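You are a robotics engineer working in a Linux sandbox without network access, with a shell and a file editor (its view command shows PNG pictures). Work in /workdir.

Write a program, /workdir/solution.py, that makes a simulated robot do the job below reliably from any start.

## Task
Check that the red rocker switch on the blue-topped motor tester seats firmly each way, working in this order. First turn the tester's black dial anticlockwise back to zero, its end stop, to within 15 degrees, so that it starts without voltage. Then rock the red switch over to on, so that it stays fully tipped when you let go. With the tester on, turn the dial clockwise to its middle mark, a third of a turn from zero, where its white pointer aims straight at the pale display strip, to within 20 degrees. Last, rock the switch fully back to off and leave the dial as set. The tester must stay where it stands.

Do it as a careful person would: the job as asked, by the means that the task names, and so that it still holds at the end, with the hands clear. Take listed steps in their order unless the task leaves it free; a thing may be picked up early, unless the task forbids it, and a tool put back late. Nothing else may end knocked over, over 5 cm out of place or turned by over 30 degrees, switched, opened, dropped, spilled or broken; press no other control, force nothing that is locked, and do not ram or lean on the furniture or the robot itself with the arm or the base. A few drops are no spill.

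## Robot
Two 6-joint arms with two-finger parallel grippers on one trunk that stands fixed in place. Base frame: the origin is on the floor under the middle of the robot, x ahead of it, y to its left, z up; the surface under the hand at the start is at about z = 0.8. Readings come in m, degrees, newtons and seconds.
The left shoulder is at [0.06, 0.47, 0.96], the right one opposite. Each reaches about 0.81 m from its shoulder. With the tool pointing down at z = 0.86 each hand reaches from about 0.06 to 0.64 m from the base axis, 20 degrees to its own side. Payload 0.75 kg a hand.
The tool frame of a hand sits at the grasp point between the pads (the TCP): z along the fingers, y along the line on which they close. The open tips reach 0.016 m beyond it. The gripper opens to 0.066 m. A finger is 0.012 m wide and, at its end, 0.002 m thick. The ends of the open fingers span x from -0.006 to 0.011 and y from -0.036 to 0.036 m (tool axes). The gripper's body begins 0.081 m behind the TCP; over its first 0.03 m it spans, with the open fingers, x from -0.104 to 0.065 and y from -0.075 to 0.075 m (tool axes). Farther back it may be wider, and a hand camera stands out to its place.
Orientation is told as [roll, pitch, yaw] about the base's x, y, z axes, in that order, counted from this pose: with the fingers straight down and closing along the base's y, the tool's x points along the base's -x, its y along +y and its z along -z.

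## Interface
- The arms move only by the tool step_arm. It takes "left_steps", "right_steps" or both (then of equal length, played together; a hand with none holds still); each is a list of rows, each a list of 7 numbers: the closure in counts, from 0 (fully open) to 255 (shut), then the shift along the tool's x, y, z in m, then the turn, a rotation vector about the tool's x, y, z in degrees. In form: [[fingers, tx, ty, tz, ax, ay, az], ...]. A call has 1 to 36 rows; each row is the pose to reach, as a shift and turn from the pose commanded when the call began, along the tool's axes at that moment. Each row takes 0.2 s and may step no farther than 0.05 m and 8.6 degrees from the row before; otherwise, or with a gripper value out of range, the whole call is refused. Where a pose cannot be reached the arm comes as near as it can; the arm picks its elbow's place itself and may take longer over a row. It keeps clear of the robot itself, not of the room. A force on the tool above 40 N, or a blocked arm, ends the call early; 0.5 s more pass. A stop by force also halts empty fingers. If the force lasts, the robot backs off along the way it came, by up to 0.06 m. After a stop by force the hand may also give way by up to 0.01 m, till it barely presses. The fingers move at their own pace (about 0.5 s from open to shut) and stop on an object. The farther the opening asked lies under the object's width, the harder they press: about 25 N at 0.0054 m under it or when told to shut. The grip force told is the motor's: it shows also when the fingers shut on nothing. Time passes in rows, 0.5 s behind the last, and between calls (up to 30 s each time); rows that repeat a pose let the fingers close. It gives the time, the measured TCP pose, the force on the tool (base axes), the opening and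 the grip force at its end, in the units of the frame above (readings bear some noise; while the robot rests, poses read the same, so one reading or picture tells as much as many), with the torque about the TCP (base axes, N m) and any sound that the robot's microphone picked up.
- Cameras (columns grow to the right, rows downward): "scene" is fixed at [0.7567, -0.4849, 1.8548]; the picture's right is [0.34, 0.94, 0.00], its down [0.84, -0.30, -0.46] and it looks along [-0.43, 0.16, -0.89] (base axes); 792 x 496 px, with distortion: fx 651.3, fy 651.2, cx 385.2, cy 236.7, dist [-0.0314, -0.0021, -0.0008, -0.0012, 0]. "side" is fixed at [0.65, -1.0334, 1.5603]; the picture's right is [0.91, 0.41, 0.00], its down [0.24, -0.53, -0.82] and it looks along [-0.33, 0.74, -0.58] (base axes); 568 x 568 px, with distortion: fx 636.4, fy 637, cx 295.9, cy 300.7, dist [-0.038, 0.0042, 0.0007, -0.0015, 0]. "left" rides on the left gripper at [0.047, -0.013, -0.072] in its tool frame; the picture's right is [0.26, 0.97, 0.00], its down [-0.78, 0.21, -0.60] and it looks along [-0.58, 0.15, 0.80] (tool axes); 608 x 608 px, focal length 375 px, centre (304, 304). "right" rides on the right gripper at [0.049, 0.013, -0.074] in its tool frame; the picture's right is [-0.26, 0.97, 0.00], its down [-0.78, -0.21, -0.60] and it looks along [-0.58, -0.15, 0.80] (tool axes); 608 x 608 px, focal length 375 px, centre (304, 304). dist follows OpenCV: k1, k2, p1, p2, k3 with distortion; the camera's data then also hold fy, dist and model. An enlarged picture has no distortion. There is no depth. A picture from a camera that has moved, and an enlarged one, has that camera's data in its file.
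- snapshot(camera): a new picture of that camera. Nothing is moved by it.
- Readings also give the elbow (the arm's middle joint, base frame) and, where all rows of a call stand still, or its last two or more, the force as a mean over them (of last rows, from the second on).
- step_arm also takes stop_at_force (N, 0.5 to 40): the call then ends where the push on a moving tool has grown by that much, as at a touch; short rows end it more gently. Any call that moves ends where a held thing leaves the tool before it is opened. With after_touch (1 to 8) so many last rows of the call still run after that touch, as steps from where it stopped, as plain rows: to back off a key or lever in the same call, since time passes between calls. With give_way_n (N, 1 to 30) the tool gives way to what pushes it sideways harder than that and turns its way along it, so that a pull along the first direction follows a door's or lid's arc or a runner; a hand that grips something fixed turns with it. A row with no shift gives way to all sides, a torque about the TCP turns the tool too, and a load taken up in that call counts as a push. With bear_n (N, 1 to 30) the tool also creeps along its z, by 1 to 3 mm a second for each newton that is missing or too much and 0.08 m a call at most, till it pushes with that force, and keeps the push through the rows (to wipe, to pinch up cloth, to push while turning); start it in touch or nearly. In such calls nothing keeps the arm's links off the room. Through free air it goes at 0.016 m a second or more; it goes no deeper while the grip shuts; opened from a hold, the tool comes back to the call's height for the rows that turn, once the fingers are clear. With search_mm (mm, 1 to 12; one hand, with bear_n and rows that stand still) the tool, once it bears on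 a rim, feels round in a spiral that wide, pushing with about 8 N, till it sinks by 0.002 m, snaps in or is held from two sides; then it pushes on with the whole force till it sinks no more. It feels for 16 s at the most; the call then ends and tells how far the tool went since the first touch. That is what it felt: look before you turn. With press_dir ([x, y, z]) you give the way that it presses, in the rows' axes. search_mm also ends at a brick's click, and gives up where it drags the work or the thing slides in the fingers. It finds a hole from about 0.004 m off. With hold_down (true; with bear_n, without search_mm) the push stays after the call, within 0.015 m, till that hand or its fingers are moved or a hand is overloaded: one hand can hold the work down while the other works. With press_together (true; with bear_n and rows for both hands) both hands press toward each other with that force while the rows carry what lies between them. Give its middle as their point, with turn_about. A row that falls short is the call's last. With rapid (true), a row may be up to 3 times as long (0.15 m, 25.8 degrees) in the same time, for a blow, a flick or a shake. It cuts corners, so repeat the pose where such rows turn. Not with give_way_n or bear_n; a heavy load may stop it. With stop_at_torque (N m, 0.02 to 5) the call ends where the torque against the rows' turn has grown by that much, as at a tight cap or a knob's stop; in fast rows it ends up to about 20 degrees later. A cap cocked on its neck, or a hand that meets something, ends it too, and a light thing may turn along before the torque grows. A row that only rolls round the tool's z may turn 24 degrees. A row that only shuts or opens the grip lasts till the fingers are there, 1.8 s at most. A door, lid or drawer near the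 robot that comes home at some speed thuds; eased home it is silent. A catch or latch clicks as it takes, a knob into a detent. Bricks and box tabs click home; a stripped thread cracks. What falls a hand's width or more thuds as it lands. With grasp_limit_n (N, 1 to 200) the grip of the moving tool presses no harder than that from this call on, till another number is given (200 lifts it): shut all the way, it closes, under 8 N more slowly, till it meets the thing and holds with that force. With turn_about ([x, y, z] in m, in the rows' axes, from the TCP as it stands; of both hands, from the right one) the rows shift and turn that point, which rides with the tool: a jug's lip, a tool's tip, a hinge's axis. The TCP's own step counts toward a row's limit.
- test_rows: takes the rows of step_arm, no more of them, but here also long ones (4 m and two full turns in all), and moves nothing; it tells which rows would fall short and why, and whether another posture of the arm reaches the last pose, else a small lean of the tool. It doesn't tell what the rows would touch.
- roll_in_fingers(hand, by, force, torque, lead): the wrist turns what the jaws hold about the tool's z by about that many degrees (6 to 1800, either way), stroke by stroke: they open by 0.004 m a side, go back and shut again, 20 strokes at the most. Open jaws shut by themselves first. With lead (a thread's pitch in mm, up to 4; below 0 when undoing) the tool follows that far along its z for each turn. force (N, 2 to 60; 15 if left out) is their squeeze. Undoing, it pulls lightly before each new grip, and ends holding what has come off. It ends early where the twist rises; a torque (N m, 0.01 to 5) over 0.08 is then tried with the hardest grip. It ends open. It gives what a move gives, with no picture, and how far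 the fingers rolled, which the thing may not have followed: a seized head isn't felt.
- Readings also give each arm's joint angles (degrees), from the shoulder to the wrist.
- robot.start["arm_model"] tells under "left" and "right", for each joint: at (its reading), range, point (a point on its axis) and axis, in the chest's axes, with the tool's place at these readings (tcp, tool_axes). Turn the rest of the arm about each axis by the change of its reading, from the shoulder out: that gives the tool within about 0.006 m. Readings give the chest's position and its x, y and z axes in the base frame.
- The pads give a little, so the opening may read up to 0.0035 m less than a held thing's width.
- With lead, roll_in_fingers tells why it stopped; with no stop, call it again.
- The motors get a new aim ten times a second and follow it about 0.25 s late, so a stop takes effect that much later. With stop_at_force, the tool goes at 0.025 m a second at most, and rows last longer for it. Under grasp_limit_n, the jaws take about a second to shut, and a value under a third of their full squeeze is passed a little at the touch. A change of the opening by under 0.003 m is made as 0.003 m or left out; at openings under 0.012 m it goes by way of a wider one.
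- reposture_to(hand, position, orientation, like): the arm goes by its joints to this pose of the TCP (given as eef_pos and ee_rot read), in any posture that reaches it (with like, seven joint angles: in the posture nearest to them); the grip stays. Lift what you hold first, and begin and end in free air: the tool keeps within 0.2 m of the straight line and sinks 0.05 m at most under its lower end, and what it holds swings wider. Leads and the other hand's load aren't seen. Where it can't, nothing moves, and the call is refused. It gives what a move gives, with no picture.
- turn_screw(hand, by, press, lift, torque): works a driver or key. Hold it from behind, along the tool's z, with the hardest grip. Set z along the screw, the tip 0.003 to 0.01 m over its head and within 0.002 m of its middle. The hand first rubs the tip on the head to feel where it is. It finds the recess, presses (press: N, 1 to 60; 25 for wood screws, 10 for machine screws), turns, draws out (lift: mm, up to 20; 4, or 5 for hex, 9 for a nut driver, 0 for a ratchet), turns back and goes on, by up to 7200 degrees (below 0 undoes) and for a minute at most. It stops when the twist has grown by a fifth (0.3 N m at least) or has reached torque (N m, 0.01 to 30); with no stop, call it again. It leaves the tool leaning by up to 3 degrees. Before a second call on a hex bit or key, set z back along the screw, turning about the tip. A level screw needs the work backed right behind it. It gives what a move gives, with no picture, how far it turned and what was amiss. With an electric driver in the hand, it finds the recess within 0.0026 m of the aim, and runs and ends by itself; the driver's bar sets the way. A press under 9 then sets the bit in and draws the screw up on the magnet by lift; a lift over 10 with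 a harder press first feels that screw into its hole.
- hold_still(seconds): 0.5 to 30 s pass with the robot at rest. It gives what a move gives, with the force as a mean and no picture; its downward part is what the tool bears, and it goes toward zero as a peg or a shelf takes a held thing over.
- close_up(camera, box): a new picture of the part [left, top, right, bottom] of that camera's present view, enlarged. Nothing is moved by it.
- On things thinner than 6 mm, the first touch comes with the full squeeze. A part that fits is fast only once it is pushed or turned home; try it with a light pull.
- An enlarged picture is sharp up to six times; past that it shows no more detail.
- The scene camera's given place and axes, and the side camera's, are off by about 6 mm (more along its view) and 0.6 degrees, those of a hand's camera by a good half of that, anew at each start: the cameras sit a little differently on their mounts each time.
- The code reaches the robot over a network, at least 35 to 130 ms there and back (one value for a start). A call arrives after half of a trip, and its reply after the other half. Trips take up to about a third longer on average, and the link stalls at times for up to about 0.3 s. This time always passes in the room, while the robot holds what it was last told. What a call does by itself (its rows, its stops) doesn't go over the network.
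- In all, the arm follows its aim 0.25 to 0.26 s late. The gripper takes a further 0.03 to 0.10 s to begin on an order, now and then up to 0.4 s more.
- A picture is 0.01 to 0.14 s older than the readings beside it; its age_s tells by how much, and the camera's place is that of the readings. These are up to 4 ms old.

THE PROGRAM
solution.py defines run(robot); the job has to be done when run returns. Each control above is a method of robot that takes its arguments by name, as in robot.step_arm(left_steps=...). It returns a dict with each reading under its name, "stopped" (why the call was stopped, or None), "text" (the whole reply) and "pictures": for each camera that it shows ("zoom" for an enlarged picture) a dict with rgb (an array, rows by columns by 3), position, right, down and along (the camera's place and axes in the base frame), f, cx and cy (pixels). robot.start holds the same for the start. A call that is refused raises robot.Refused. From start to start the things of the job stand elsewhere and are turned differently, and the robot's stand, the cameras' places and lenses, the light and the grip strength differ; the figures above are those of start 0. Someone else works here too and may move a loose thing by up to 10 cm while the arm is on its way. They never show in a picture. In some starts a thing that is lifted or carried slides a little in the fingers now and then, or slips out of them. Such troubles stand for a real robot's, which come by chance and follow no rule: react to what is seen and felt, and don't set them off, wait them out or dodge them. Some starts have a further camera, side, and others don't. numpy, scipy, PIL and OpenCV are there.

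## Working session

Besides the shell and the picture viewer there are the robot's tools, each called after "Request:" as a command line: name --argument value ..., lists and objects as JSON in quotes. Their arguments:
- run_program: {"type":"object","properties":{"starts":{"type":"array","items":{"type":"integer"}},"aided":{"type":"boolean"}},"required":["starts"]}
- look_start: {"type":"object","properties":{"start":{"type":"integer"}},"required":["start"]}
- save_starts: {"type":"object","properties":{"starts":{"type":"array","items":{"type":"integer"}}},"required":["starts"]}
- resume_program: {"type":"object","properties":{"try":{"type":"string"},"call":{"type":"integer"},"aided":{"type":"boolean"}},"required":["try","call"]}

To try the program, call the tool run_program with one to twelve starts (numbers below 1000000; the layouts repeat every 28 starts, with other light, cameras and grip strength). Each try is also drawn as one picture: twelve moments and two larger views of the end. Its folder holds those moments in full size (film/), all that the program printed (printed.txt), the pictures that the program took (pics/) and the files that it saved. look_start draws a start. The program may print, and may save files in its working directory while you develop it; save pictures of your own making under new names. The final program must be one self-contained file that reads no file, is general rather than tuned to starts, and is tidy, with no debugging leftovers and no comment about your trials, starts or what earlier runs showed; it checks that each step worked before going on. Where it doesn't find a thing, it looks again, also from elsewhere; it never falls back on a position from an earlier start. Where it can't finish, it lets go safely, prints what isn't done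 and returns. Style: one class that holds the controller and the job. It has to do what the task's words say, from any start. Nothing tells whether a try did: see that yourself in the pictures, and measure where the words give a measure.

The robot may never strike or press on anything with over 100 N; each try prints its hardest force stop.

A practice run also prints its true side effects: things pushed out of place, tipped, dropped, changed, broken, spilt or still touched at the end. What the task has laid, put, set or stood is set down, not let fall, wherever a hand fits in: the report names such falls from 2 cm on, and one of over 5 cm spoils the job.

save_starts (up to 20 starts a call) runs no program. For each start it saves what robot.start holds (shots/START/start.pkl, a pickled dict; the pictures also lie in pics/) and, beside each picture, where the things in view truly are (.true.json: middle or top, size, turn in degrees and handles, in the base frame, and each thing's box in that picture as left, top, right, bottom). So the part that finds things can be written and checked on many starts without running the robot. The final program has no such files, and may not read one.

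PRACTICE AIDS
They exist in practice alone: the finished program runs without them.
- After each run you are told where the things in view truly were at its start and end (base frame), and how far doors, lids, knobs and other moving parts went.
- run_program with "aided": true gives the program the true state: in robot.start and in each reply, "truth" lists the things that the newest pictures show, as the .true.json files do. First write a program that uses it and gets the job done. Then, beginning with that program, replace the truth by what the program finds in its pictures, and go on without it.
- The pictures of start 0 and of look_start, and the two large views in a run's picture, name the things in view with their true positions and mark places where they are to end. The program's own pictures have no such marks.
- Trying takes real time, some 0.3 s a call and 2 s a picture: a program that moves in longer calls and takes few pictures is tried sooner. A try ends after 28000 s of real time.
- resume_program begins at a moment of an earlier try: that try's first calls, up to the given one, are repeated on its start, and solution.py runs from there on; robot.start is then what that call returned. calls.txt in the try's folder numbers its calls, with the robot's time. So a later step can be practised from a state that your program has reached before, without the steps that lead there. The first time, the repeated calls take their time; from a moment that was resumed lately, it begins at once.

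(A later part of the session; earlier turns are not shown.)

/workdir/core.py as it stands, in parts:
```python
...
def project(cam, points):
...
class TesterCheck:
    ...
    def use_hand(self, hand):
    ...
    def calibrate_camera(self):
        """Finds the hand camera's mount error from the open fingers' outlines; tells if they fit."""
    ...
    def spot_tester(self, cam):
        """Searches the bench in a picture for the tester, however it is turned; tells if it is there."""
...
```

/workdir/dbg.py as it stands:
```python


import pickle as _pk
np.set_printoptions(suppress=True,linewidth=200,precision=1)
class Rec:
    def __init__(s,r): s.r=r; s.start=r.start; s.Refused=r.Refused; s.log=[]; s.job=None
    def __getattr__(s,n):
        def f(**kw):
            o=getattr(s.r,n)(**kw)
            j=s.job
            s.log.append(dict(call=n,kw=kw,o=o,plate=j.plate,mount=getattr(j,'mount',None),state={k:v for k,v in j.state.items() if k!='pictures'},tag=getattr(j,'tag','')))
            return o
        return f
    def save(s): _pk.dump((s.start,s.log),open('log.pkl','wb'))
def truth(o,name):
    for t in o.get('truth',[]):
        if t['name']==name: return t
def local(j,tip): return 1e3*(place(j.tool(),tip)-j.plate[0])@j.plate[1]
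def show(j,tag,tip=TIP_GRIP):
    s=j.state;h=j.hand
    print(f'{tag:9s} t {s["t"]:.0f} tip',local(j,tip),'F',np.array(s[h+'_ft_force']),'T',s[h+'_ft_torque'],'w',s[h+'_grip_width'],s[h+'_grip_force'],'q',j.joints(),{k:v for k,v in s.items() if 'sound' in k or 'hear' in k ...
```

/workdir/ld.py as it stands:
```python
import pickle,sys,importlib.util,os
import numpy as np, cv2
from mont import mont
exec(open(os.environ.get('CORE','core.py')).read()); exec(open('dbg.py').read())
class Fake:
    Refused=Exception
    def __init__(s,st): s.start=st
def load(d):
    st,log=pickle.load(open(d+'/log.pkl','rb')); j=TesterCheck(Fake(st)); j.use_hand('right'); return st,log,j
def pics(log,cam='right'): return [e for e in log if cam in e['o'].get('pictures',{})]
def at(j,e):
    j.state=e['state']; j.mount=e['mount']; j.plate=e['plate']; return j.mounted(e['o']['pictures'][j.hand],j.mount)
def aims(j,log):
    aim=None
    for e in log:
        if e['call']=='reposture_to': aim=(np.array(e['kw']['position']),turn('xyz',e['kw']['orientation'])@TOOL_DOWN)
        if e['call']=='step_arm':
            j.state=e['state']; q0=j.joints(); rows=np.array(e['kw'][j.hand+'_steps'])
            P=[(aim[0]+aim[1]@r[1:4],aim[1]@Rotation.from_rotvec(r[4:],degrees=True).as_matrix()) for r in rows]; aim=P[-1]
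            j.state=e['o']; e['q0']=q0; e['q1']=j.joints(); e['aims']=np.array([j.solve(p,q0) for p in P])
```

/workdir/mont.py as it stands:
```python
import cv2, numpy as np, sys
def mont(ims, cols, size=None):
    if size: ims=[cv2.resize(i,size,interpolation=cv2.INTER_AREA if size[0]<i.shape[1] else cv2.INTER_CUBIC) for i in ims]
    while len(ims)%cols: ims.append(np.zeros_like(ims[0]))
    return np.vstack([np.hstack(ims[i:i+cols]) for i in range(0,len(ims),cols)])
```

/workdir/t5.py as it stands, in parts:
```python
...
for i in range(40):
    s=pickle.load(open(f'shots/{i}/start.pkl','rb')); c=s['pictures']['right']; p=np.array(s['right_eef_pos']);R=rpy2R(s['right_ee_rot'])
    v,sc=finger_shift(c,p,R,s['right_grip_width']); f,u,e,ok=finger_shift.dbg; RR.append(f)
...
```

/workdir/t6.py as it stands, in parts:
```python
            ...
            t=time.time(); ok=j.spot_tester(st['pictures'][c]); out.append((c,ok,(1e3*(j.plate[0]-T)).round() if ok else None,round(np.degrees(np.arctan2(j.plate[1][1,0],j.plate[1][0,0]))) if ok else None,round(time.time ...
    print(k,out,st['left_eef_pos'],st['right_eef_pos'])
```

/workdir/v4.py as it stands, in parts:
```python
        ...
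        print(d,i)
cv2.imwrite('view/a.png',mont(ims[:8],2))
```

```bash
cd /workdir && nproc && cat > t7.py <<'EOF'
from ld import *
import time,json
from multiprocessing import Pool
cv2.setNumThreads(1)
def one(k):
    st=pickle.load(open(f'shots/{k}/start.pkl','rb')); j=TesterCheck(Fake(st))
    T=[t for c in st['pictures'] for t in json.load(open(f'shots/{k}/pics/000_{c}.true.json'))['things'] if t['name']=='volts dial'][0]['pivot']
    out=[]
    fp=j.fit_plate
    def f(*a,**k):
        r=fp(*a,**k); j.n=r[1]; return r
    j.fit_plate=f
    for c in ('scene','side'):
        if c in st['pictures']:
            ok=j.spot_tester(st['pictures'][c]); out.append(f"{c} {ok} n={j.n} {(1e3*(j.plate[0]-T)).round() if ok else ''} {round(np.degrees(np.arctan2(j.plate[1][1,0],j.plate[1][0,0]))) if ok else ''}")
    j.snapshot=lambda c: st['pictures'][c]
    cal=[]
    for h in ('right','left'):
        j.use_hand(h); ok=j.calibrate_camera(); cal.append(f'{h} {ok} {j.mount}')
    return f'{k} {T} '+' | '.join(out+cal)
if __name__=='__main__':
    ks=sorted(int(x) for x in os.listdir('shots'))
    with Pool(4) as p:
        for r in p.imap(one,ks): print(r,flush=True)
EOF
OMP_NUM_THREADS=1 timeout 570 python t7.py
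```

```text
2
0 [0.608, -0.115, 0.852] scene True n=13 [10.  3.  4.] -90 | side False n=0   | right True [-2.4 -2.6  4.5 -0.3] | left True [ 5.6  2.7 -7.8  0.3]
1 [0.609, -0.115, 0.852] scene True n=25 [-5. -1. -1.] -90 | side True n=25 [-8. -2. -4.] -90 | right True [-0.8 -2.3 -1.1  0.5] | left True [ 0.4  1.9 -0.1 -0.3]
2 [0.609, -0.115, 0.852] scene True n=25 [11.  6. -3.] -90 | side True n=25 [ 2. -3. -3.] -90 | right True [ 4.1  1.2 -1.3  0.2] | left True [-1.2  1.4  6.5  0.3]
3 [0.609, -0.115, 0.852] scene True n=25 [ 5. -1. -1.] -90 | side True n=23 [-6.  2. -7.] -90 | right True [ 4.3  2.2 -4.5 -0.1] | left True [ 0.5 -1.8 -4.6 -0.1]
4 [0.609, -0.115, 0.852] scene True n=25 [5. 0. 4.] -91 | side True n=20 [ 2. -3.  4.] -90 | right True [ 0.7 -0.4 -4.2  0.2] | left True [-2.1 -1.6  1.7 -0.4]
5 [0.608, -0.115, 0.852] scene True n=25 [ -9.   9. -14.] -89 | side True n=25 [ -1.   3. -11.] -90 | right True [-1.2  2.1  1.7  0.2] | left True [ 3.8 -4.  -6.8 -0.1]
6 [0.609, -0.115, 0.852] scene True n=25 [1. 1. 4.] -90 | side True n=25 [-6.  3. -0.] -90 | right True [ 0.8  1.3 -3.5 -0.3] | left True [-1.7 -1.4  3.7 -0.1]
7 [0.608, -0.065, 0.852] scene True n=14 [ 1.  4. -3.] -89 | side True n=23 [2. 4. 7.] -90 | right True [-0.1  1.4  4.6  0.4] | left True [-0.8  2.4  4.6  0.1]
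8 [0.609, -0.065, 0.852] scene True n=25 [-6. -8.  9.] -90 | side False n=6   | right True [ 0.6 -4.1  0.  -0.1] | left True [ 4.  -1.1 -1.9  0.2]
9 [0.608, -0.115, 0.852] scene True n=25 [10. -7.  7.] -89 | side True n=22 [-1. -5.  1.] -90 | right True [-2.5  2.5  0.6  0.6] | left True [-3.1  1.7 -1.  -0.2]
10 [0.608, -0.065, 0.852] scene True n=25 [-4.  3.  9.] -90 | side True n=24 [4. 1. 8.] -90 | right True [-1.6 -0.7 -0.1 -0.4] | left True [  5.9  -1.5 -11.1  -0.1]
11 [0.609, -0.115, 0.852] scene True n=23 [ -0. -23.   3.] -90 | side True n=23 [3. 4. 2.] -90 | right True [-0.1  0.3 -5.3  0. ] | left True [-2.9 -0.8 -0.4 -0.3]
12 [0.609, -0.115, 0.852] scene True n=25 [ 6.  5. 18.] -90 | side True n=25 [ 2. -2. -2.] -90 | right True [-0.3  2.2  1.5  0.2] | left True [ 1.2 -1.4 -0.2  0.2]
13 [0.608, -0.115, 0.852] scene True n=15 [-2. -7. -2.] -90 | side True n=25 [ 4. -3.  3.] -90 | right True [ 3.2  1.8 -3.4  0.1] | left True [-5.9  4.5  7.7  0.1]
14 [0.558, -0.065, 0.852] scene True n=25 [-6.  3.  3.] -89 | side True n=21 [-1. -5.  3.] -90 | right True [ 2.  -1.6 -0.7  0. ] | left True [-0.3  2.4  1.5 -0.3]
15 [0.609, -0.115, 0.852] scene True n=25 [-1. -1.  3.] -90 | side True n=17 [ 2.  0. -5.] -90 | right True [ 3.1  0.7 -0.5  0.1] | left True [-1.4 -0.8 -1.4  0.2]
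16 [0.559, -0.065, 0.852] scene True n=14 [ 6. -3.  8.] -90 | side True n=25 [-5. -2.  0.] -90 | right True [-1.1  4.2  1.5 -0.1] | left True [-1.2  0.4  1.7 -0. ]
17 [0.608, -0.115, 0.852] scene True n=25 [ 5. 14.  4.] -90 | side True n=21 [ 3. -3.  3.] -90 | right True [ 9.2 -4.   1.6 -0.1] | left True [ 0.8 -1.3 -2.3  0. ]
18 [0.609, -0.115, 0.852] scene True n=23 [-4. -1.  9.] -90 | side True n=24 [ 7. -1. -1.] -90 | right True [ 0.3  0.9  3.1 -0.2] | left True [ 3.  -2.2 -3.  -0.4]
19 [0.608, -0.065, 0.852] scene True n=25 [ 7. -4. -8.] -90 | side True n=25 [-2. -6.  0.] -90 | right True [ 0.4 -0.1 -3.8 -0.1] | left True [-3.   3.3  0.9  0.1]
20 [0.609, -0.065, 0.852] scene True n=25 [-1. -4. -1.] -90 | side True n=25 [ 3. -3. -0.] -90 | right True [-5.   1.   0.3 -0.3] | left True [-2.9  4.4  8.   0.1]
21 [0.609, -0.115, 0.852] scene True n=25 [  7. -12.  -9.] -90 | side True n=25 [-1. -2.  2.] -90 | right True [ 3.7 -2.2 -3.7  0.2] | left True [ 1.5  2.5  3.6 -0.1]
22 [0.609, -0.115, 0.852] scene True n=25 [-1. -9.  8.] -90 | side True n=23 [-2.  5. -3.] -90 | right True [-4.7 -3.1 10.2 -0.1] | left True [-1.4  1.9  0.7 -0.1]
23 [0.558, -0.065, 0.852] scene True n=16 [ 2. -4. -0.] -90 | side True n=17 [ 3. -1.  3.] -90 | right True [-2.5 -4.6  3.8 -0.1] | left True [ 5.  -0.5 -0.2 -0. ]
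24 [0.609, -0.115, 0.852] scene True n=24 [-2. 15.  6.] -90 | side True n=22 [ 1. -8. -2.] -90 | right True [-1.8  1.1 -0.2  0.1] | left True [-1.8  1.1 -2.2  0.1]
25 [0.609, -0.115, 0.852] scene True n=25 [ 6.  2. -3.] -90 | side True n=22 [ 3.  4. -2.] -90 | right True [ 0.4  0.2  4.3 -0.2] | left True [-6.1  2.   8.2 -0.3]
26 [0.609, -0.115, 0.852] scene True n=25 [-5.  4. -2.] -90 | side True n=25 [ 3. -2.  4.] -90 | right True [-1.8 -1.4  0.7  0.1] | left True [ 0.5  2.4 -0.7 -0. ]
27 [0.608, -0.065, 0.852] scene True n=25 [11.  8. -4.] -90 | side True n=24 [-2.  4.  0.] -90 | right True [-0.6 -1.7  1.  -0.3] | left True [ 1.2 -3.3 -1.4  0.1]
28 [0.609, -0.115, 0.852] scene True n=25 [-12.   5.   0.] -90 | side True n=24 [ 2. -2. -3.] -90 | right True [ 1.1 -3.4  0.3  0.2] | left True [-7.5 -3.   4.3 -0.3]
29 [0.609, -0.115, 0.852] scene True n=25 [-2. -7. -7.] -90 | side True n=23 [ 4.  6. -2.] -90 | right True [ 0.   3.8  0.  -0.2] | left True [ 2.5 -2.8 -9.1 -0.6]
30 [0.609, -0.115, 0.852] scene True n=25 [ -9.   2. -19.] -90 | side True n=23 [-9.  5. -1.] -90 | right True [-0.1  6.8 -5.2  0.4] | left True [-1.  -1.8 -0.8 -0.2]
31 [0.609, -0.115, 0.852] scene True n=25 [-2.  2. -7.] -90 | side True n=25 [ 2.  6. -6.] -89 | right True [ 3.  -1.4 -4.3  0.3] | left True [-1.4  1.2 -1.1 -0.5]
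32 [0.608, -0.115, 0.852] scene True n=19 [-1. -4. -2.] -90 | side True n=23 [ 5.  8. -8.] -90 | right True [ 1.7 -4.9 -2.2 -0.3] | left True [-3.1 -0.   5.7 -0.3]
33 [0.608, -0.115, 0.852] scene True n=25 [ 2. 11.  9.] -90 | side True n=25 [ 2. -5.  1.] -90 | right True [-1.8 -2.4  3.1 -0.1] | left True [ 2.  -2.9 -5.7 -0.5]
34 [0.609, -0.115, 0.852] scene True n=25 [ 6. -6.  3.] -90 | side True n=24 [ 7. -3. -8.] -90 | right True [-0.1  4.9 -2.1  0.4] | left True [ 4.7  1.  -0.7  0. ]
35 [0.609, -0.065, 0.852] scene True n=24 [-9.  8.  1.] -90 | side True n=23 [ 2.  4. -6.] -90 | right True [-2.3 -4.   1.7 -0. ] | left True [ 0.1  3.5  2.7 -0.1]
36 [0.609, -0.065, 0.852] scene True n=25 [ -8. -17. -16.] -90 | side True n=21 [ 3.  7. -3.] -90 | right True [-2.6 -0.2 -1.9  0.2] | left True [ 2.3 -4.6  0.2 -0.4]
37 [0.609, -0.115, 0.852] scene True n=25 [-3. -2. -6.] -90 | side True n=25 [ 3.  3. -5.] -90 | right True [-3.2  1.6 -0.1  0.3] | left True [-1.6  0.5  4.  -0.6]
38 [0.608, -0.065, 0.852] scene True n=25 [ 4. -6.  1.] -90 | side True n=24 [11. -7.  2.] -90 | right True [-0.5  2.1  5.6  0.2] | left True [ 1.2  0.8 -3.3 -0.4]
39 [0.609, -0.115, 0.852] scene True n=25 [-2. 14. -2.] -90 | side True n=21 [-2.  3.  1.] -90 | right True [-2.4  2.  -1.6 -0.2] | left True [-0.8 -1.9  6.1 -0.3]
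100 [0.558, -0.065, 0.852] scene True n=15 [-2. -9. -2.] -90 | side True n=24 [ 7. -4. -1.] -90 | right True [-2.2  0.4 -0.3 -0.4] | left True [-3.  -0.2  2.   0.1]
101 [0.608, -0.115, 0.852] scene True n=22 [ 5. -0. -0.] -90 | side True n=24 [  5. -10.   7.] -90 | right True [-9.  -0.9  3.7  0.2] | left True [-1.3 -3.6  2.1 -0.2]
102 [0.608, -0.115, 0.852] scene True n=25 [9. 7. 1.] -90 | side True n=25 [ 3. -0.  1.] -90 | right True [ 2.6  2.6  0.9 -0.3] | left True [ 1.1  1.8 -1.2 -0.2]
103 [0.608, -0.065, 0.852] scene True n=25 [-8.  9. -5.] -90 | side True n=22 [ 0.  3. -3.] -90 | right True [ 1.2  0.6 -0.3  0. ] | left True [-4.1  3.9 -2.   0.1]
104 [0.609, -0.065, 0.852] scene True n=25 [-7.  2. -7.] -90 | side True n=22 [ 3. -0. -1.] -90 | right True [-0.4  2.8 -2.1  0.4] | left True [ 2.6 -2.  -2.2  0. ]
105 [0.608, -0.115, 0.852] scene True n=21 [ 6. -5.  0.] -90 | side True n=23 [ 0. -1. -1.] -90 | right True [-0.6  0.1  0.8 -0.1] | left True [ 2.3 -1.   0.5 -0.1]
106 [0.609, -0.115, 0.852] scene True n=10 [11. -3.  8.] -90 | side True n=23 [ 1. -1. -2.] -90 | right True [-1.   0.8 -4.2  0.1] | left True [-0.9 -5.6  0.4 -0.5]
107 [0.558, -0.065, 0.852] scene True n=25 [-3.  5. -8.] -90 | side True n=21 [-1. -3.  1.] -90 | right True [-0.6 -2.2  4.  -0.4] | left True [-1.5  0.9  1.9  0.1]
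108 [0.609, -0.115, 0.852] scene True n=25 [8. 3. 4.] -90 | side True n=22 [-3. -7.  5.] -90 | right True [-0.1 -0.9 -3.6  0.3] | left True [-1.6  2.5  2.   0.1]
109 [0.608, -0.115, 0.852] scene True n=25 [-0. -2. -3.] -89 | side True n=25 [ 2. -7. -7.] -90 | right True [-2.3  3.5  3.7  0.1] | left True [ 1.1  2.8  0.2 -0. ]
110 [0.609, -0.115, 0.852] scene True n=25 [ 1. -5.  2.] -90 | side True n=24 [0. 0. 0.] -90 | right True [-6.  -6.2  1.6 -0.1] | left True [ 3.5  1.6  3.2 -0.3]
111 [0.609, -0.065, 0.852] scene True n=14 [6. 3. 0.] -90 | side True n=22 [-1.  6. -6.] -90 | right True [-2.7 -4.4  1.4 -0.1] | left True [ 1.5  0.2  2.8 -0.1]
112 [0.609, -0.115, 0.852] scene True n=25 [13.  0. -8.] -90 | side True n=14 [ 4.  2. -9.] -89 | right True [-1.  -2.6  3.   0.1] | left True [ 3.6 -4.3 -1.4 -0.4]
113 [0.609, -0.115, 0.852] scene True n=25 [-4.  8. -6.] -90 | side True n=25 [ 7. -6.  3.] -90 | right True [ 1.8  0.9 -7.7 -0.2] | left True [-2.  -1.6 -0.6 -0. ]
114 [0.609, -0.115, 0.852] scene True n=25 [-2.  0.  1.] -89 | side True n=22 [ 7.  5. -4.] -90 | right True [-3.2  1.8  6.1 -0. ] | left True [ 6.7 -5.6 -3.1  0.2]
115 [0.608, -0.115, 0.852] scene True n=19 [ 0. -5.  9.] -90 | side False n=0   | right True [ 0.8 -3.  -1.3 -0.2] | left True [ 0.2  0.7 -1.7 -0. ]
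116 [0.609, -0.115, 0.852] scene True n=15 [ 1. 10.  8.] -90 | side True n=22 [ 0. -3.  9.] -90 | right True [-2.8  0.   3.9  0.1] | left True [-0.1 -1.8  1.2 -0.1]
117 [0.609, -0.115, 0.852] scene True n=25 [-7. -3. 14.] -90 | side True n=25 [-7. -4. -3.] -90 | right True [ 0.7 -0.5  3.3 -0.5] | left True [ 3.7  1.5 -4.   0.3]
118 [0.609, -0.115, 0.852] scene True n=19 [ 4. -8. -5.] -90 | side True n=23 [-3.  0.  1.] -90 | right True [-4.  -2.3  2.6  0.2] | left True [-3.7  0.5 -0.1 -0.1]
119 [0.609, -0.065, 0.852] scene True n=24 [ 9. -3. -0.] -90 | side True n=14 [ 4. -6.  0.] -90 | right True [-1.7 -0.   2.9 -0.2] | left True [-4.6  1.4  4.3 -0.4]
120 [0.609, -0.065, 0.852] scene True n=25 [-6. -0.  8.] -90 | side True n=13 [-6.  3. -3.] -90 | right True [ 1.6 -2.2 -5.7 -0.2] | left True [-0.4  3.2 -3.  -0.3]
121 [0.609, -0.115, 0.852] scene True n=24 [ 8.  4. 11.] -89 | side True n=25 [ 3. -3.  3.] -90 | right True [ 1.5  2.3 -3.   0.4] | left True [-0.  -3.   2.8  0.2]
122 [0.608, -0.065, 0.852] scene True n=18 [ 5. 14.  7.] -90 | side True n=21 [-1.  0.  2.] -90 | right True [0.3 1.3 2.9 0.3] | left True [-3.6 -2.6  6.1 -0.1]
123 [0.609, -0.115, 0.852] scene True n=15 [ -7.  -3. -14.] -90 | side True n=25 [-0. -1. -5.] -90 | right True [-3.8  2.  -2.4  0.1] | left True [ 1.8  0.9  0.5 -0.3]
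124 [0.608, -0.115, 0.852] scene True n=25 [ 3.  6. 15.] -90 | side True n=11 [ 1. -3.  4.] -90 | right True [-8.4  0.   3.   0.2] | left True [ 5.9 -3.3 -6.8 -0. ]
125 [0.609, -0.115, 0.852] scene True n=24 [-1.  2. -9.] -90 | side True n=25 [ 5. -3. 12.] -90 | right True [ 1.7 -3.  -0.2 -0.2] | left True [ 2.  -4.2  0.7 -0.2]
126 [0.558, -0.065, 0.852] scene False n=7   | side True n=20 [-2.  1.  1.] -90 | right True [-0.7  1.8  3.2 -0. ] | left True [ 1.   2.6 -1.4 -0.3]
127 [0.609, -0.115, 0.852] scene True n=14 [ -1. -15.  14.] -90 | side False n=0   | right True [ 3.7 -1.3 -1.5  0.1] | left True [ 1.8 -0.5 -1.1 -0.3]
128 [0.559, -0.065, 0.852] scene False n=7   | side True n=10 [ 2. -5. -0.] -90 | right True [-2.1  0.8 -1.1  0. ] | left True [-8.6  1.6  3.8  0.2]
129 [0.609, -0.115, 0.852] scene True n=17 [-15.  -4.  13.] -90 | side True n=24 [ 3. 11. -1.] -90 | right True [-3.8  2.2  6.4  0.2] | left True [-0.9 -2.  -1.9 -0.2]
130 [0.608, -0.115, 0.852] scene True n=23 [-6. -8.  2.] -90 | side True n=25 [-0. -0. -3.] -90 | right True [-2.2  1.9  1.1 -0.1] | left True [-0.5 -0.4  4.   0.4]
131 [0.608, -0.065, 0.852] scene True n=25 [-2. -1. -6.] -90 | side True n=21 [6. 1. 3.] -90 | right True [-2.1  0.7  4.5 -0.1] | left True [ 4.7 -2.7 -4.8 -0.1]
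132 [0.608, -0.065, 0.852] scene True n=25 [ 3. -9. 10.] -90 | side True n=25 [ 2. -2. -0.] -90 | right True [-0.  -0.6 -2.3  0.2] | left True [ 1.2  2.  -2.3 -0. ]
133 [0.609, -0.115, 0.852] scene True n=16 [  1. -10.   6.] -90 | side True n=23 [ 2.  0. -5.] -90 | right True [ 1.3 -0.9  0.9  0.3] | left True [-4.7 -1.4  4.4 -0.1]
134 [0.609, -0.115, 0.852] scene True n=24 [ 2. -5.  6.] -90 | side True n=24 [-3. -3.  4.] -90 | right True [-0.1  0.3  4.5 -0.1] | left True [-4.6  5.7  1.6  0.4]
135 [0.559, -0.065, 0.852] scene True n=25 [-11. -15.   4.] -90 | side True n=22 [-12.   7.  -3.] -90 | right True [-1.7  0.6  0.9 -0. ] | left True [ 2.  -1.3 -1.3 -0.2]
136 [0.609, -0.115, 0.852] scene True n=14 [ 5. 10.  7.] -90 | side True n=19 [ 3.  5. -5.] -89 | right True [ 5.  -0.1 -2.7 -0. ] | left True [0.1 0.6 0.4 0. ]
137 [0.608, -0.115, 0.852] scene True n=14 [-1.  0.  1.] -90 | side True n=22 [4. 3. 6.] -90 | right True [ 1.4  2.4  3.2 -0.3] | left True [0.2 0.5 1.  0.4]
138 [0.609, -0.115, 0.852] scene True n=25 [ 8. -6. -7.] -90 | side True n=25 [ 0. -2. -4.] -90 | right True [ 4.1  1.6 -1.7  0.1] | left True [ 1.6 -4.9 -2.6 -0.1]
139 [0.609, -0.065, 0.852] scene False n=7   | side False n=0   | right True [-1.5  0.3  2.9 -0.1] | left True [-2.6  1.4  0.8 -0.5]
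140 [0.609, -0.115, 0.852] scene True n=25 [-9.  2.  8.] -89 | side True n=24 [ 5.  6. -3.] -90 | right True [-5.2  2.5  4.6 -0.3] | left True [-2.1  0.1  3.5  0.2]
141 [0.609, -0.115, 0.852] scene True n=25 [-10.  -3. -12.] -90 | side True n=19 [-0. -9. -6.] -90 | right True [-1.1 -1.3 -3.4 -0.2] | left True [ 3.7 -2.6  2.9 -0.1]
142 [0.608, -0.115, 0.852] scene True n=24 [-2.  1. -4.] -90 | side True n=11 [-1. -3. 11.] -90 | right True [ 4.6  1.9 -6.5  0. ] | left True [ 2.7  2.5 -6.3 -0. ]
143 [0.609, -0.115, 0.852] scene True n=25 [-1. 10.  3.] -90 | side True n=24 [ 5.  1. -7.] -90 | right True [ 0.5  3.5 -5.1  0.1] | left True [ 0.6 -0.3  0.2  0.2]
144 [0.608, -0.115, 0.852] scene True n=24 [ 6. -1.  1.] -90 | side True n=24 [ 2. -2. -0.] -90 | right True [-3.4 -4.1 11.5 -0.1] | left True [-4.9 -0.1  2.9  0.3]
145 [0.609, -0.115, 0.852] scene True n=25 [20. -2. 18.] -89 | side True n=19 [-4. -3. -5.] -90 | right True [-0.1 -3.1 -2.3  0.3] | left True [-1.3  2.9  2.8  0. ]
146 [0.609, -0.115, 0.852] scene True n=25 [ 2. -8. -6.] -90 | side True n=21 [4. 1. 1.] -90 | right True [-2.9  0.   2.1 -0.2] | left True [-0.6 -1.5  4.5 -0.1]
147 [0.608, -0.065, 0.852] scene True n=25 [-12.  15.  -0.] -90 | side True n=19 [-13.  -1.  -1.] -90 | right True [-2.   3.   4.9  0.2] | left True [-5.7  1.1  1.  -0. ]
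148 [0.608, -0.065, 0.852] scene True n=15 [ 4.  7. -0.] -90 | side True n=24 [8. 1. 2.] -90 | right True [-2.  -1.7  2.2 -0. ] | left True [ 2.   1.3 -6.  -0. ]
149 [0.609, -0.115, 0.852] scene True n=25 [-6. -3. -4.] -90 | side True n=25 [1. 6. 6.] -90 | right True [-1.4  0.2 -0.9  0.3] | left True [ 2.5  2.6 -0.6  0.2]
150 [0.608, -0.065, 0.852] scene True n=25 [  5.   3. -14.] -90 | side True n=22 [-4. -2. -0.] -90 | right True [-0.4  2.7 -3.2 -0.1] | left True [ 2.9 -0.4 -5.  -0.3]
151 [0.609, -0.115, 0.852] scene True n=23 [7. 1. 4.] -90 | side True n=25 [ 4. -2.  0.] -90 | right True [  7.3   1.6 -11.1   0.2] | left True [ 0.4  3.3 -0.2  0.1]
152 [0.609, -0.115, 0.852] scene False n=6   | side True n=23 [ 0.  1. -5.] -90 | right True [-2.7 -0.6  2.4  0.3] | left True [ 0.6  0.6  3.9 -0.2]
153 [0.609, -0.115, 0.852] scene True n=25 [-3.  3.  5.] -90 | side True n=17 [13. -4.  7.] -90 | right True [-3.4 -1.3  5.1  0.1] | left True [0.6 1.2 3.3 0.1]
154 [0.559, -0.065, 0.852] scene True n=20 [ 1. 11. -2.] -90 | side True n=23 [-1. -3.  3.] -90 | right True [-5.1  1.3  8.3  0. ] | left True [-1.8 -0.2 -0.8 -0. ]
155 [0.609, -0.115, 0.852] scene True n=25 [13. 11. 12.] -90 | side True n=23 [8. 9. 2.] -90 | right True [-1.4  0.3  0.9  0.3] | left True [-4.1 -1.2  3.7  0.2]
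156 [0.558, -0.065, 0.852] scene True n=12 [ 5. -8.  4.] -90 | side True n=22 [1. 3. 4.] -90 | right True [-0.4 -1.7 -0.4 -0.3] | left True [ 3.4 -2.2 -5.  -0.5]
157 [0.608, -0.115, 0.852] scene True n=15 [-5.  4.  3.] -90 | side True n=25 [ 2. -5. -8.] -90 | right True [-3.7 -2.8 -0.3 -0.1] | left True [ 3.5  2.5  1.3 -0.2]
158 [0.609, -0.115, 0.852] scene True n=25 [-6.  4. -1.] -90 | side True n=23 [-5.  6.  7.] -90 | right True [-0.6 -2.5 -0.5  0. ] | left True [-7.9 -2.9  3.  -0.5]
159 [0.609, -0.065, 0.852] scene True n=25 [ 6. 12.  8.] -90 | side True n=22 [ 3.  1. -2.] -90 | right True [-0.3 -0.9  2.3 -0. ] | left True [-0.   2.4 -0.2 -0.4]
```

```bash
cd /workdir && cat mont.py && cat > v7.py <<'EOF'
from ld import *
import json
ims=[]
for k,c in [(126,'scene'),(128,'scene'),(139,'scene'),(152,'scene'),(106,'scene'),(156,'scene'),(139,'side'),(128,'side'),(127,'side'),(115,'side'),(0,'side'),(8,'side')]:
    st=pickle.load(open(f'shots/{k}/start.pkl','rb'))
    T=[t for cc in st['pictures'] for t in json.load(open(f'shots/{k}/pics/000_{cc}.true.json'))['things'] if t['name']=='volts dial'][0]['pivot']
    cam=st['pictures'][c]; u,v=project(cam,np.array(T)).round().astype(int)
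    im=cv2.copyMakeBorder(cam['rgb'],200,200,200,200,cv2.BORDER_CONSTANT,value=(255,0,255))[v+200-85:v+200+85,u+200-85:u+200+85]
    im=cv2.resize(im,(400,400),interpolation=cv2.INTER_CUBIC); cv2.putText(im,f'{k} {c}',(5,20),0,0.7,(255,255,0),2); ims.append(im)
cv2.imwrite('view/a.png',np.vstack([np.hstack(ims[i:i+4]) for i in range(0,12,4)])[...,::-1])
EOF
python v7.py
```

```text
import cv2, numpy as np, sys
def mont(ims, cols, size=None):
    if size: ims=[cv2.resize(i,size,interpolation=cv2.INTER_AREA if size[0]<i.shape[1] else cv2.INTER_CUBIC) for i in ims]
    while len(ims)%cols: ims.append(np.zeros_like(ims[0]))
    return np.vstack([np.hstack(ims[i:i+cols]) for i in range(0,len(ims),cols)])
```

View /workdir/view/a.png

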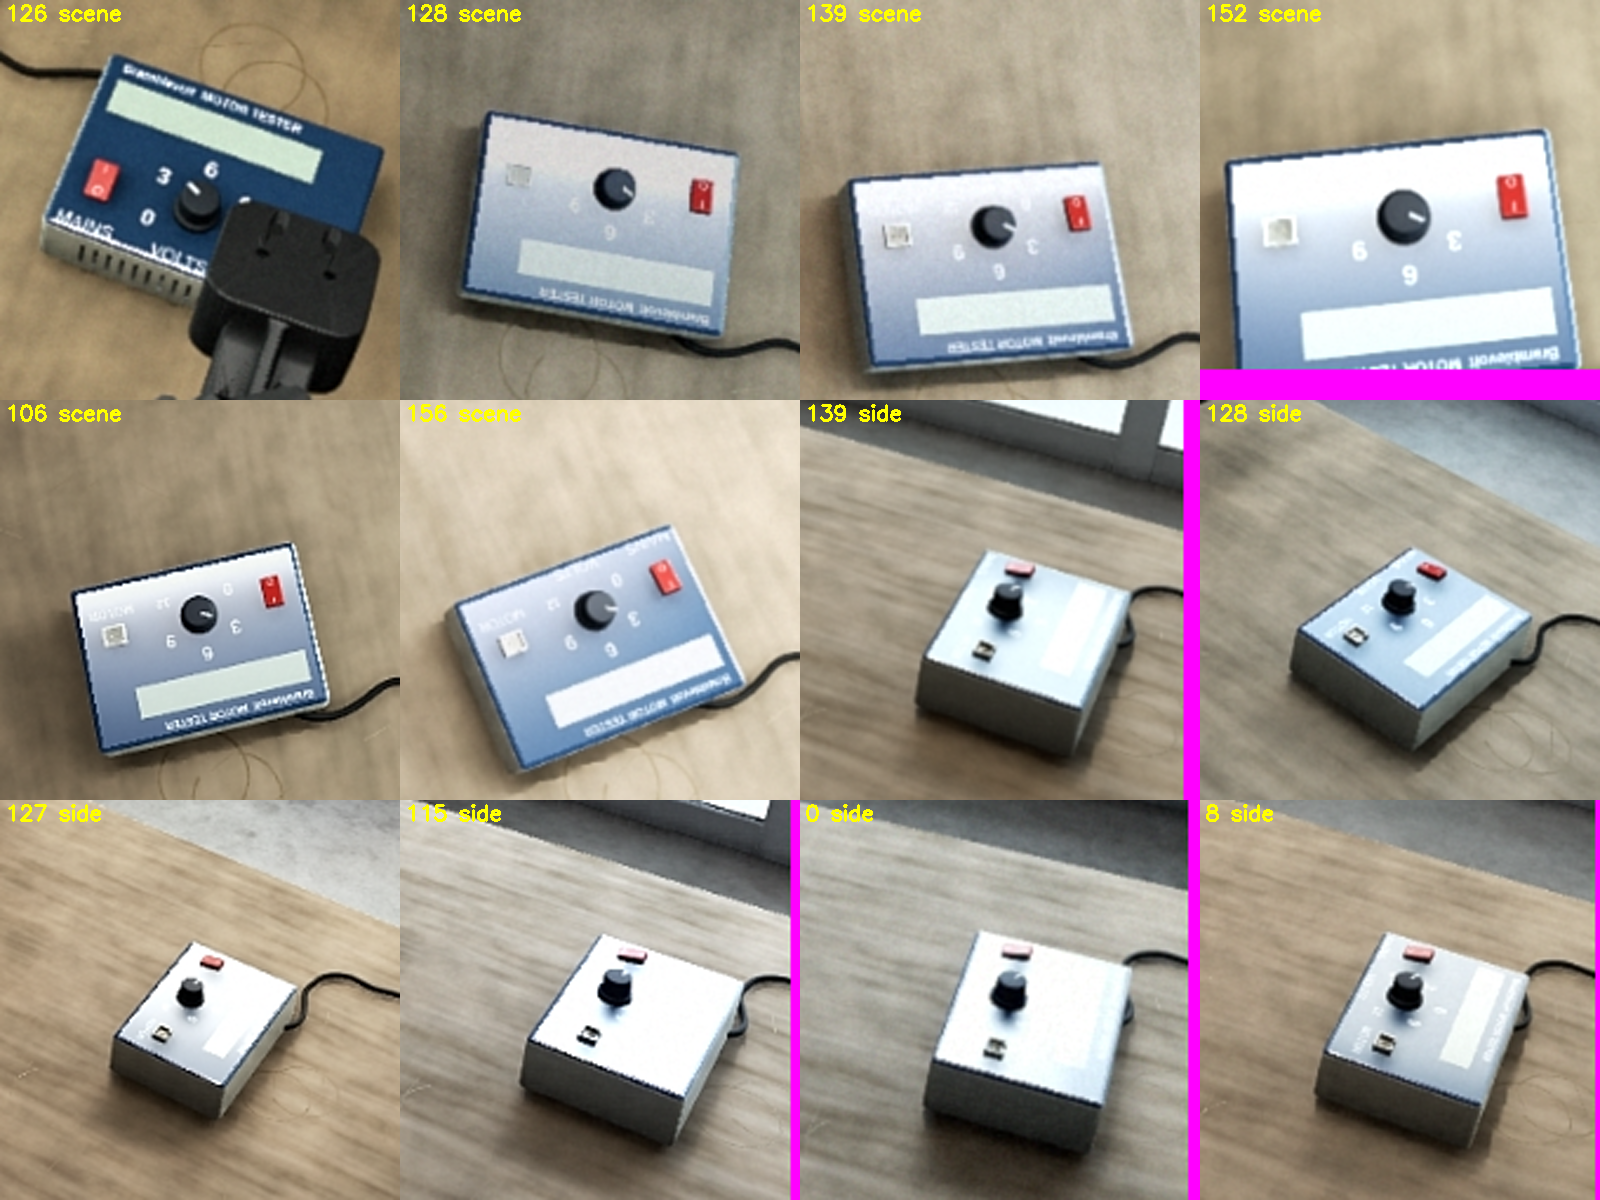

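```bash
cd /workdir && cat > v8.py <<'EOF'
from ld import *
import sys
st,log,j=load(sys.argv[1])
P=pics(log); n=int(sys.argv[2]) if len(sys.argv)>2 else 12
idx=np.unique(np.linspace(0,len(P)-1,n).round().astype(int)); ims=[]
for i in idx:
    e=P[i]; cam=e['o']['pictures']['right']; im=cam['rgb'].copy()
    cv2.putText(im,f"{i} t{e['o'].get('t',0):.0f}",(5,30),0,1,(255,255,0),2); ims.append(im)
    print(i,np.round(cam['position'],3).tolist(),np.round(cam['along'],2).tolist(),e['state']['right_eef_pos'],e['state']['right_ee_rot'])
cv2.imwrite('view/a.png',mont(ims,4,(380,380))[...,::-1])
EOF
python v8.py runs/015_start11; grep -h -o "marks \[[0-9, ]*\]" runs/01[45]*/trace.txt | sort | uniq -c | sort -k3 | awk '{print}' | head -70 | tr '\n' ';'
```

```text
0 [0.255, -0.169, 1.157] [0.57, -0.16, -0.8] [0.3038, -0.1821, 1.0832] [-0.5, 0.3, 0.1]
3 [0.522, -0.134, 0.943] [0.86, 0.12, -0.49] [0.5976, -0.1216, 0.8974] [11.0, -25.7, 8.0]
5 [0.54, -0.166, 0.925] [0.71, 0.56, -0.43] [0.6025, -0.1168, 0.884] [-11.7, -26.0, 58.5]
8 [0.537, -0.162, 0.923] [0.74, 0.51, -0.43] [0.6025, -0.1171, 0.8823] [-8.7, -26.6, 51.9]
11 [0.515, -0.114, 0.908] [0.88, 0.47, -0.07] [0.5938, -0.0713, 0.8983] [-0.3, -50.1, 36.9]
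13 [0.502, -0.124, 0.924] [0.88, 0.47, -0.07] [0.5804, -0.0815, 0.9148] [-0.6, -50.2, 37.5]
16 [0.54, -0.164, 0.925] [0.71, 0.56, -0.43] [0.603, -0.1157, 0.8843] [-11.9, -25.6, 58.5]
18 [0.542, -0.166, 0.924] [0.71, 0.56, -0.43] [0.6043, -0.1171, 0.8827] [-11.9, -25.6, 58.5]
21 [0.541, -0.166, 0.925] [0.71, 0.55, -0.43] [0.6045, -0.117, 0.8838] [-11.8, -25.5, 58.4]
24 [0.515, -0.159, 0.962] [0.82, 0.35, -0.45] [0.587, -0.1276, 0.919] [0.1, -27.2, 33.0]
26 [0.503, -0.113, 0.908] [0.87, 0.48, -0.07] [0.5815, -0.0698, 0.8983] [-0.2, -50.1, 37.8]
29 [0.514, -0.16, 0.964] [0.82, 0.35, -0.44] [0.5864, -0.1278, 0.9222] [-0.3, -27.5, 33.4]
      2 marks [0, 10];      1 marks [0, 11];      4 marks [0, 13];      1 marks [0, 14];      1 marks [0, 16];      1 marks [0, 21];      1 marks [0, 22];      4 marks [0, 23];      2 marks [0, 24];      1 marks [0, 8];      4 marks [0, 9];      9 marks [10, 10];     10 marks [11, 11];     21 marks [12, 12];     13 marks [13, 13];      1 marks [13, 14];     29 marks [14, 14];      1 marks [15, 14];     26 marks [15, 15];     27 marks [16, 16];      1 marks [17, 16];     10 marks [17, 17];      8 marks [18, 18];      6 marks [19, 19];      6 marks [20, 20];      1 marks [21, 21];      7 marks [22, 22];     18 marks [23, 23];      6 marks [24, 24];      1 marks [5, 5];      5 marks [8, 8];      6 marks [9, 9];
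```

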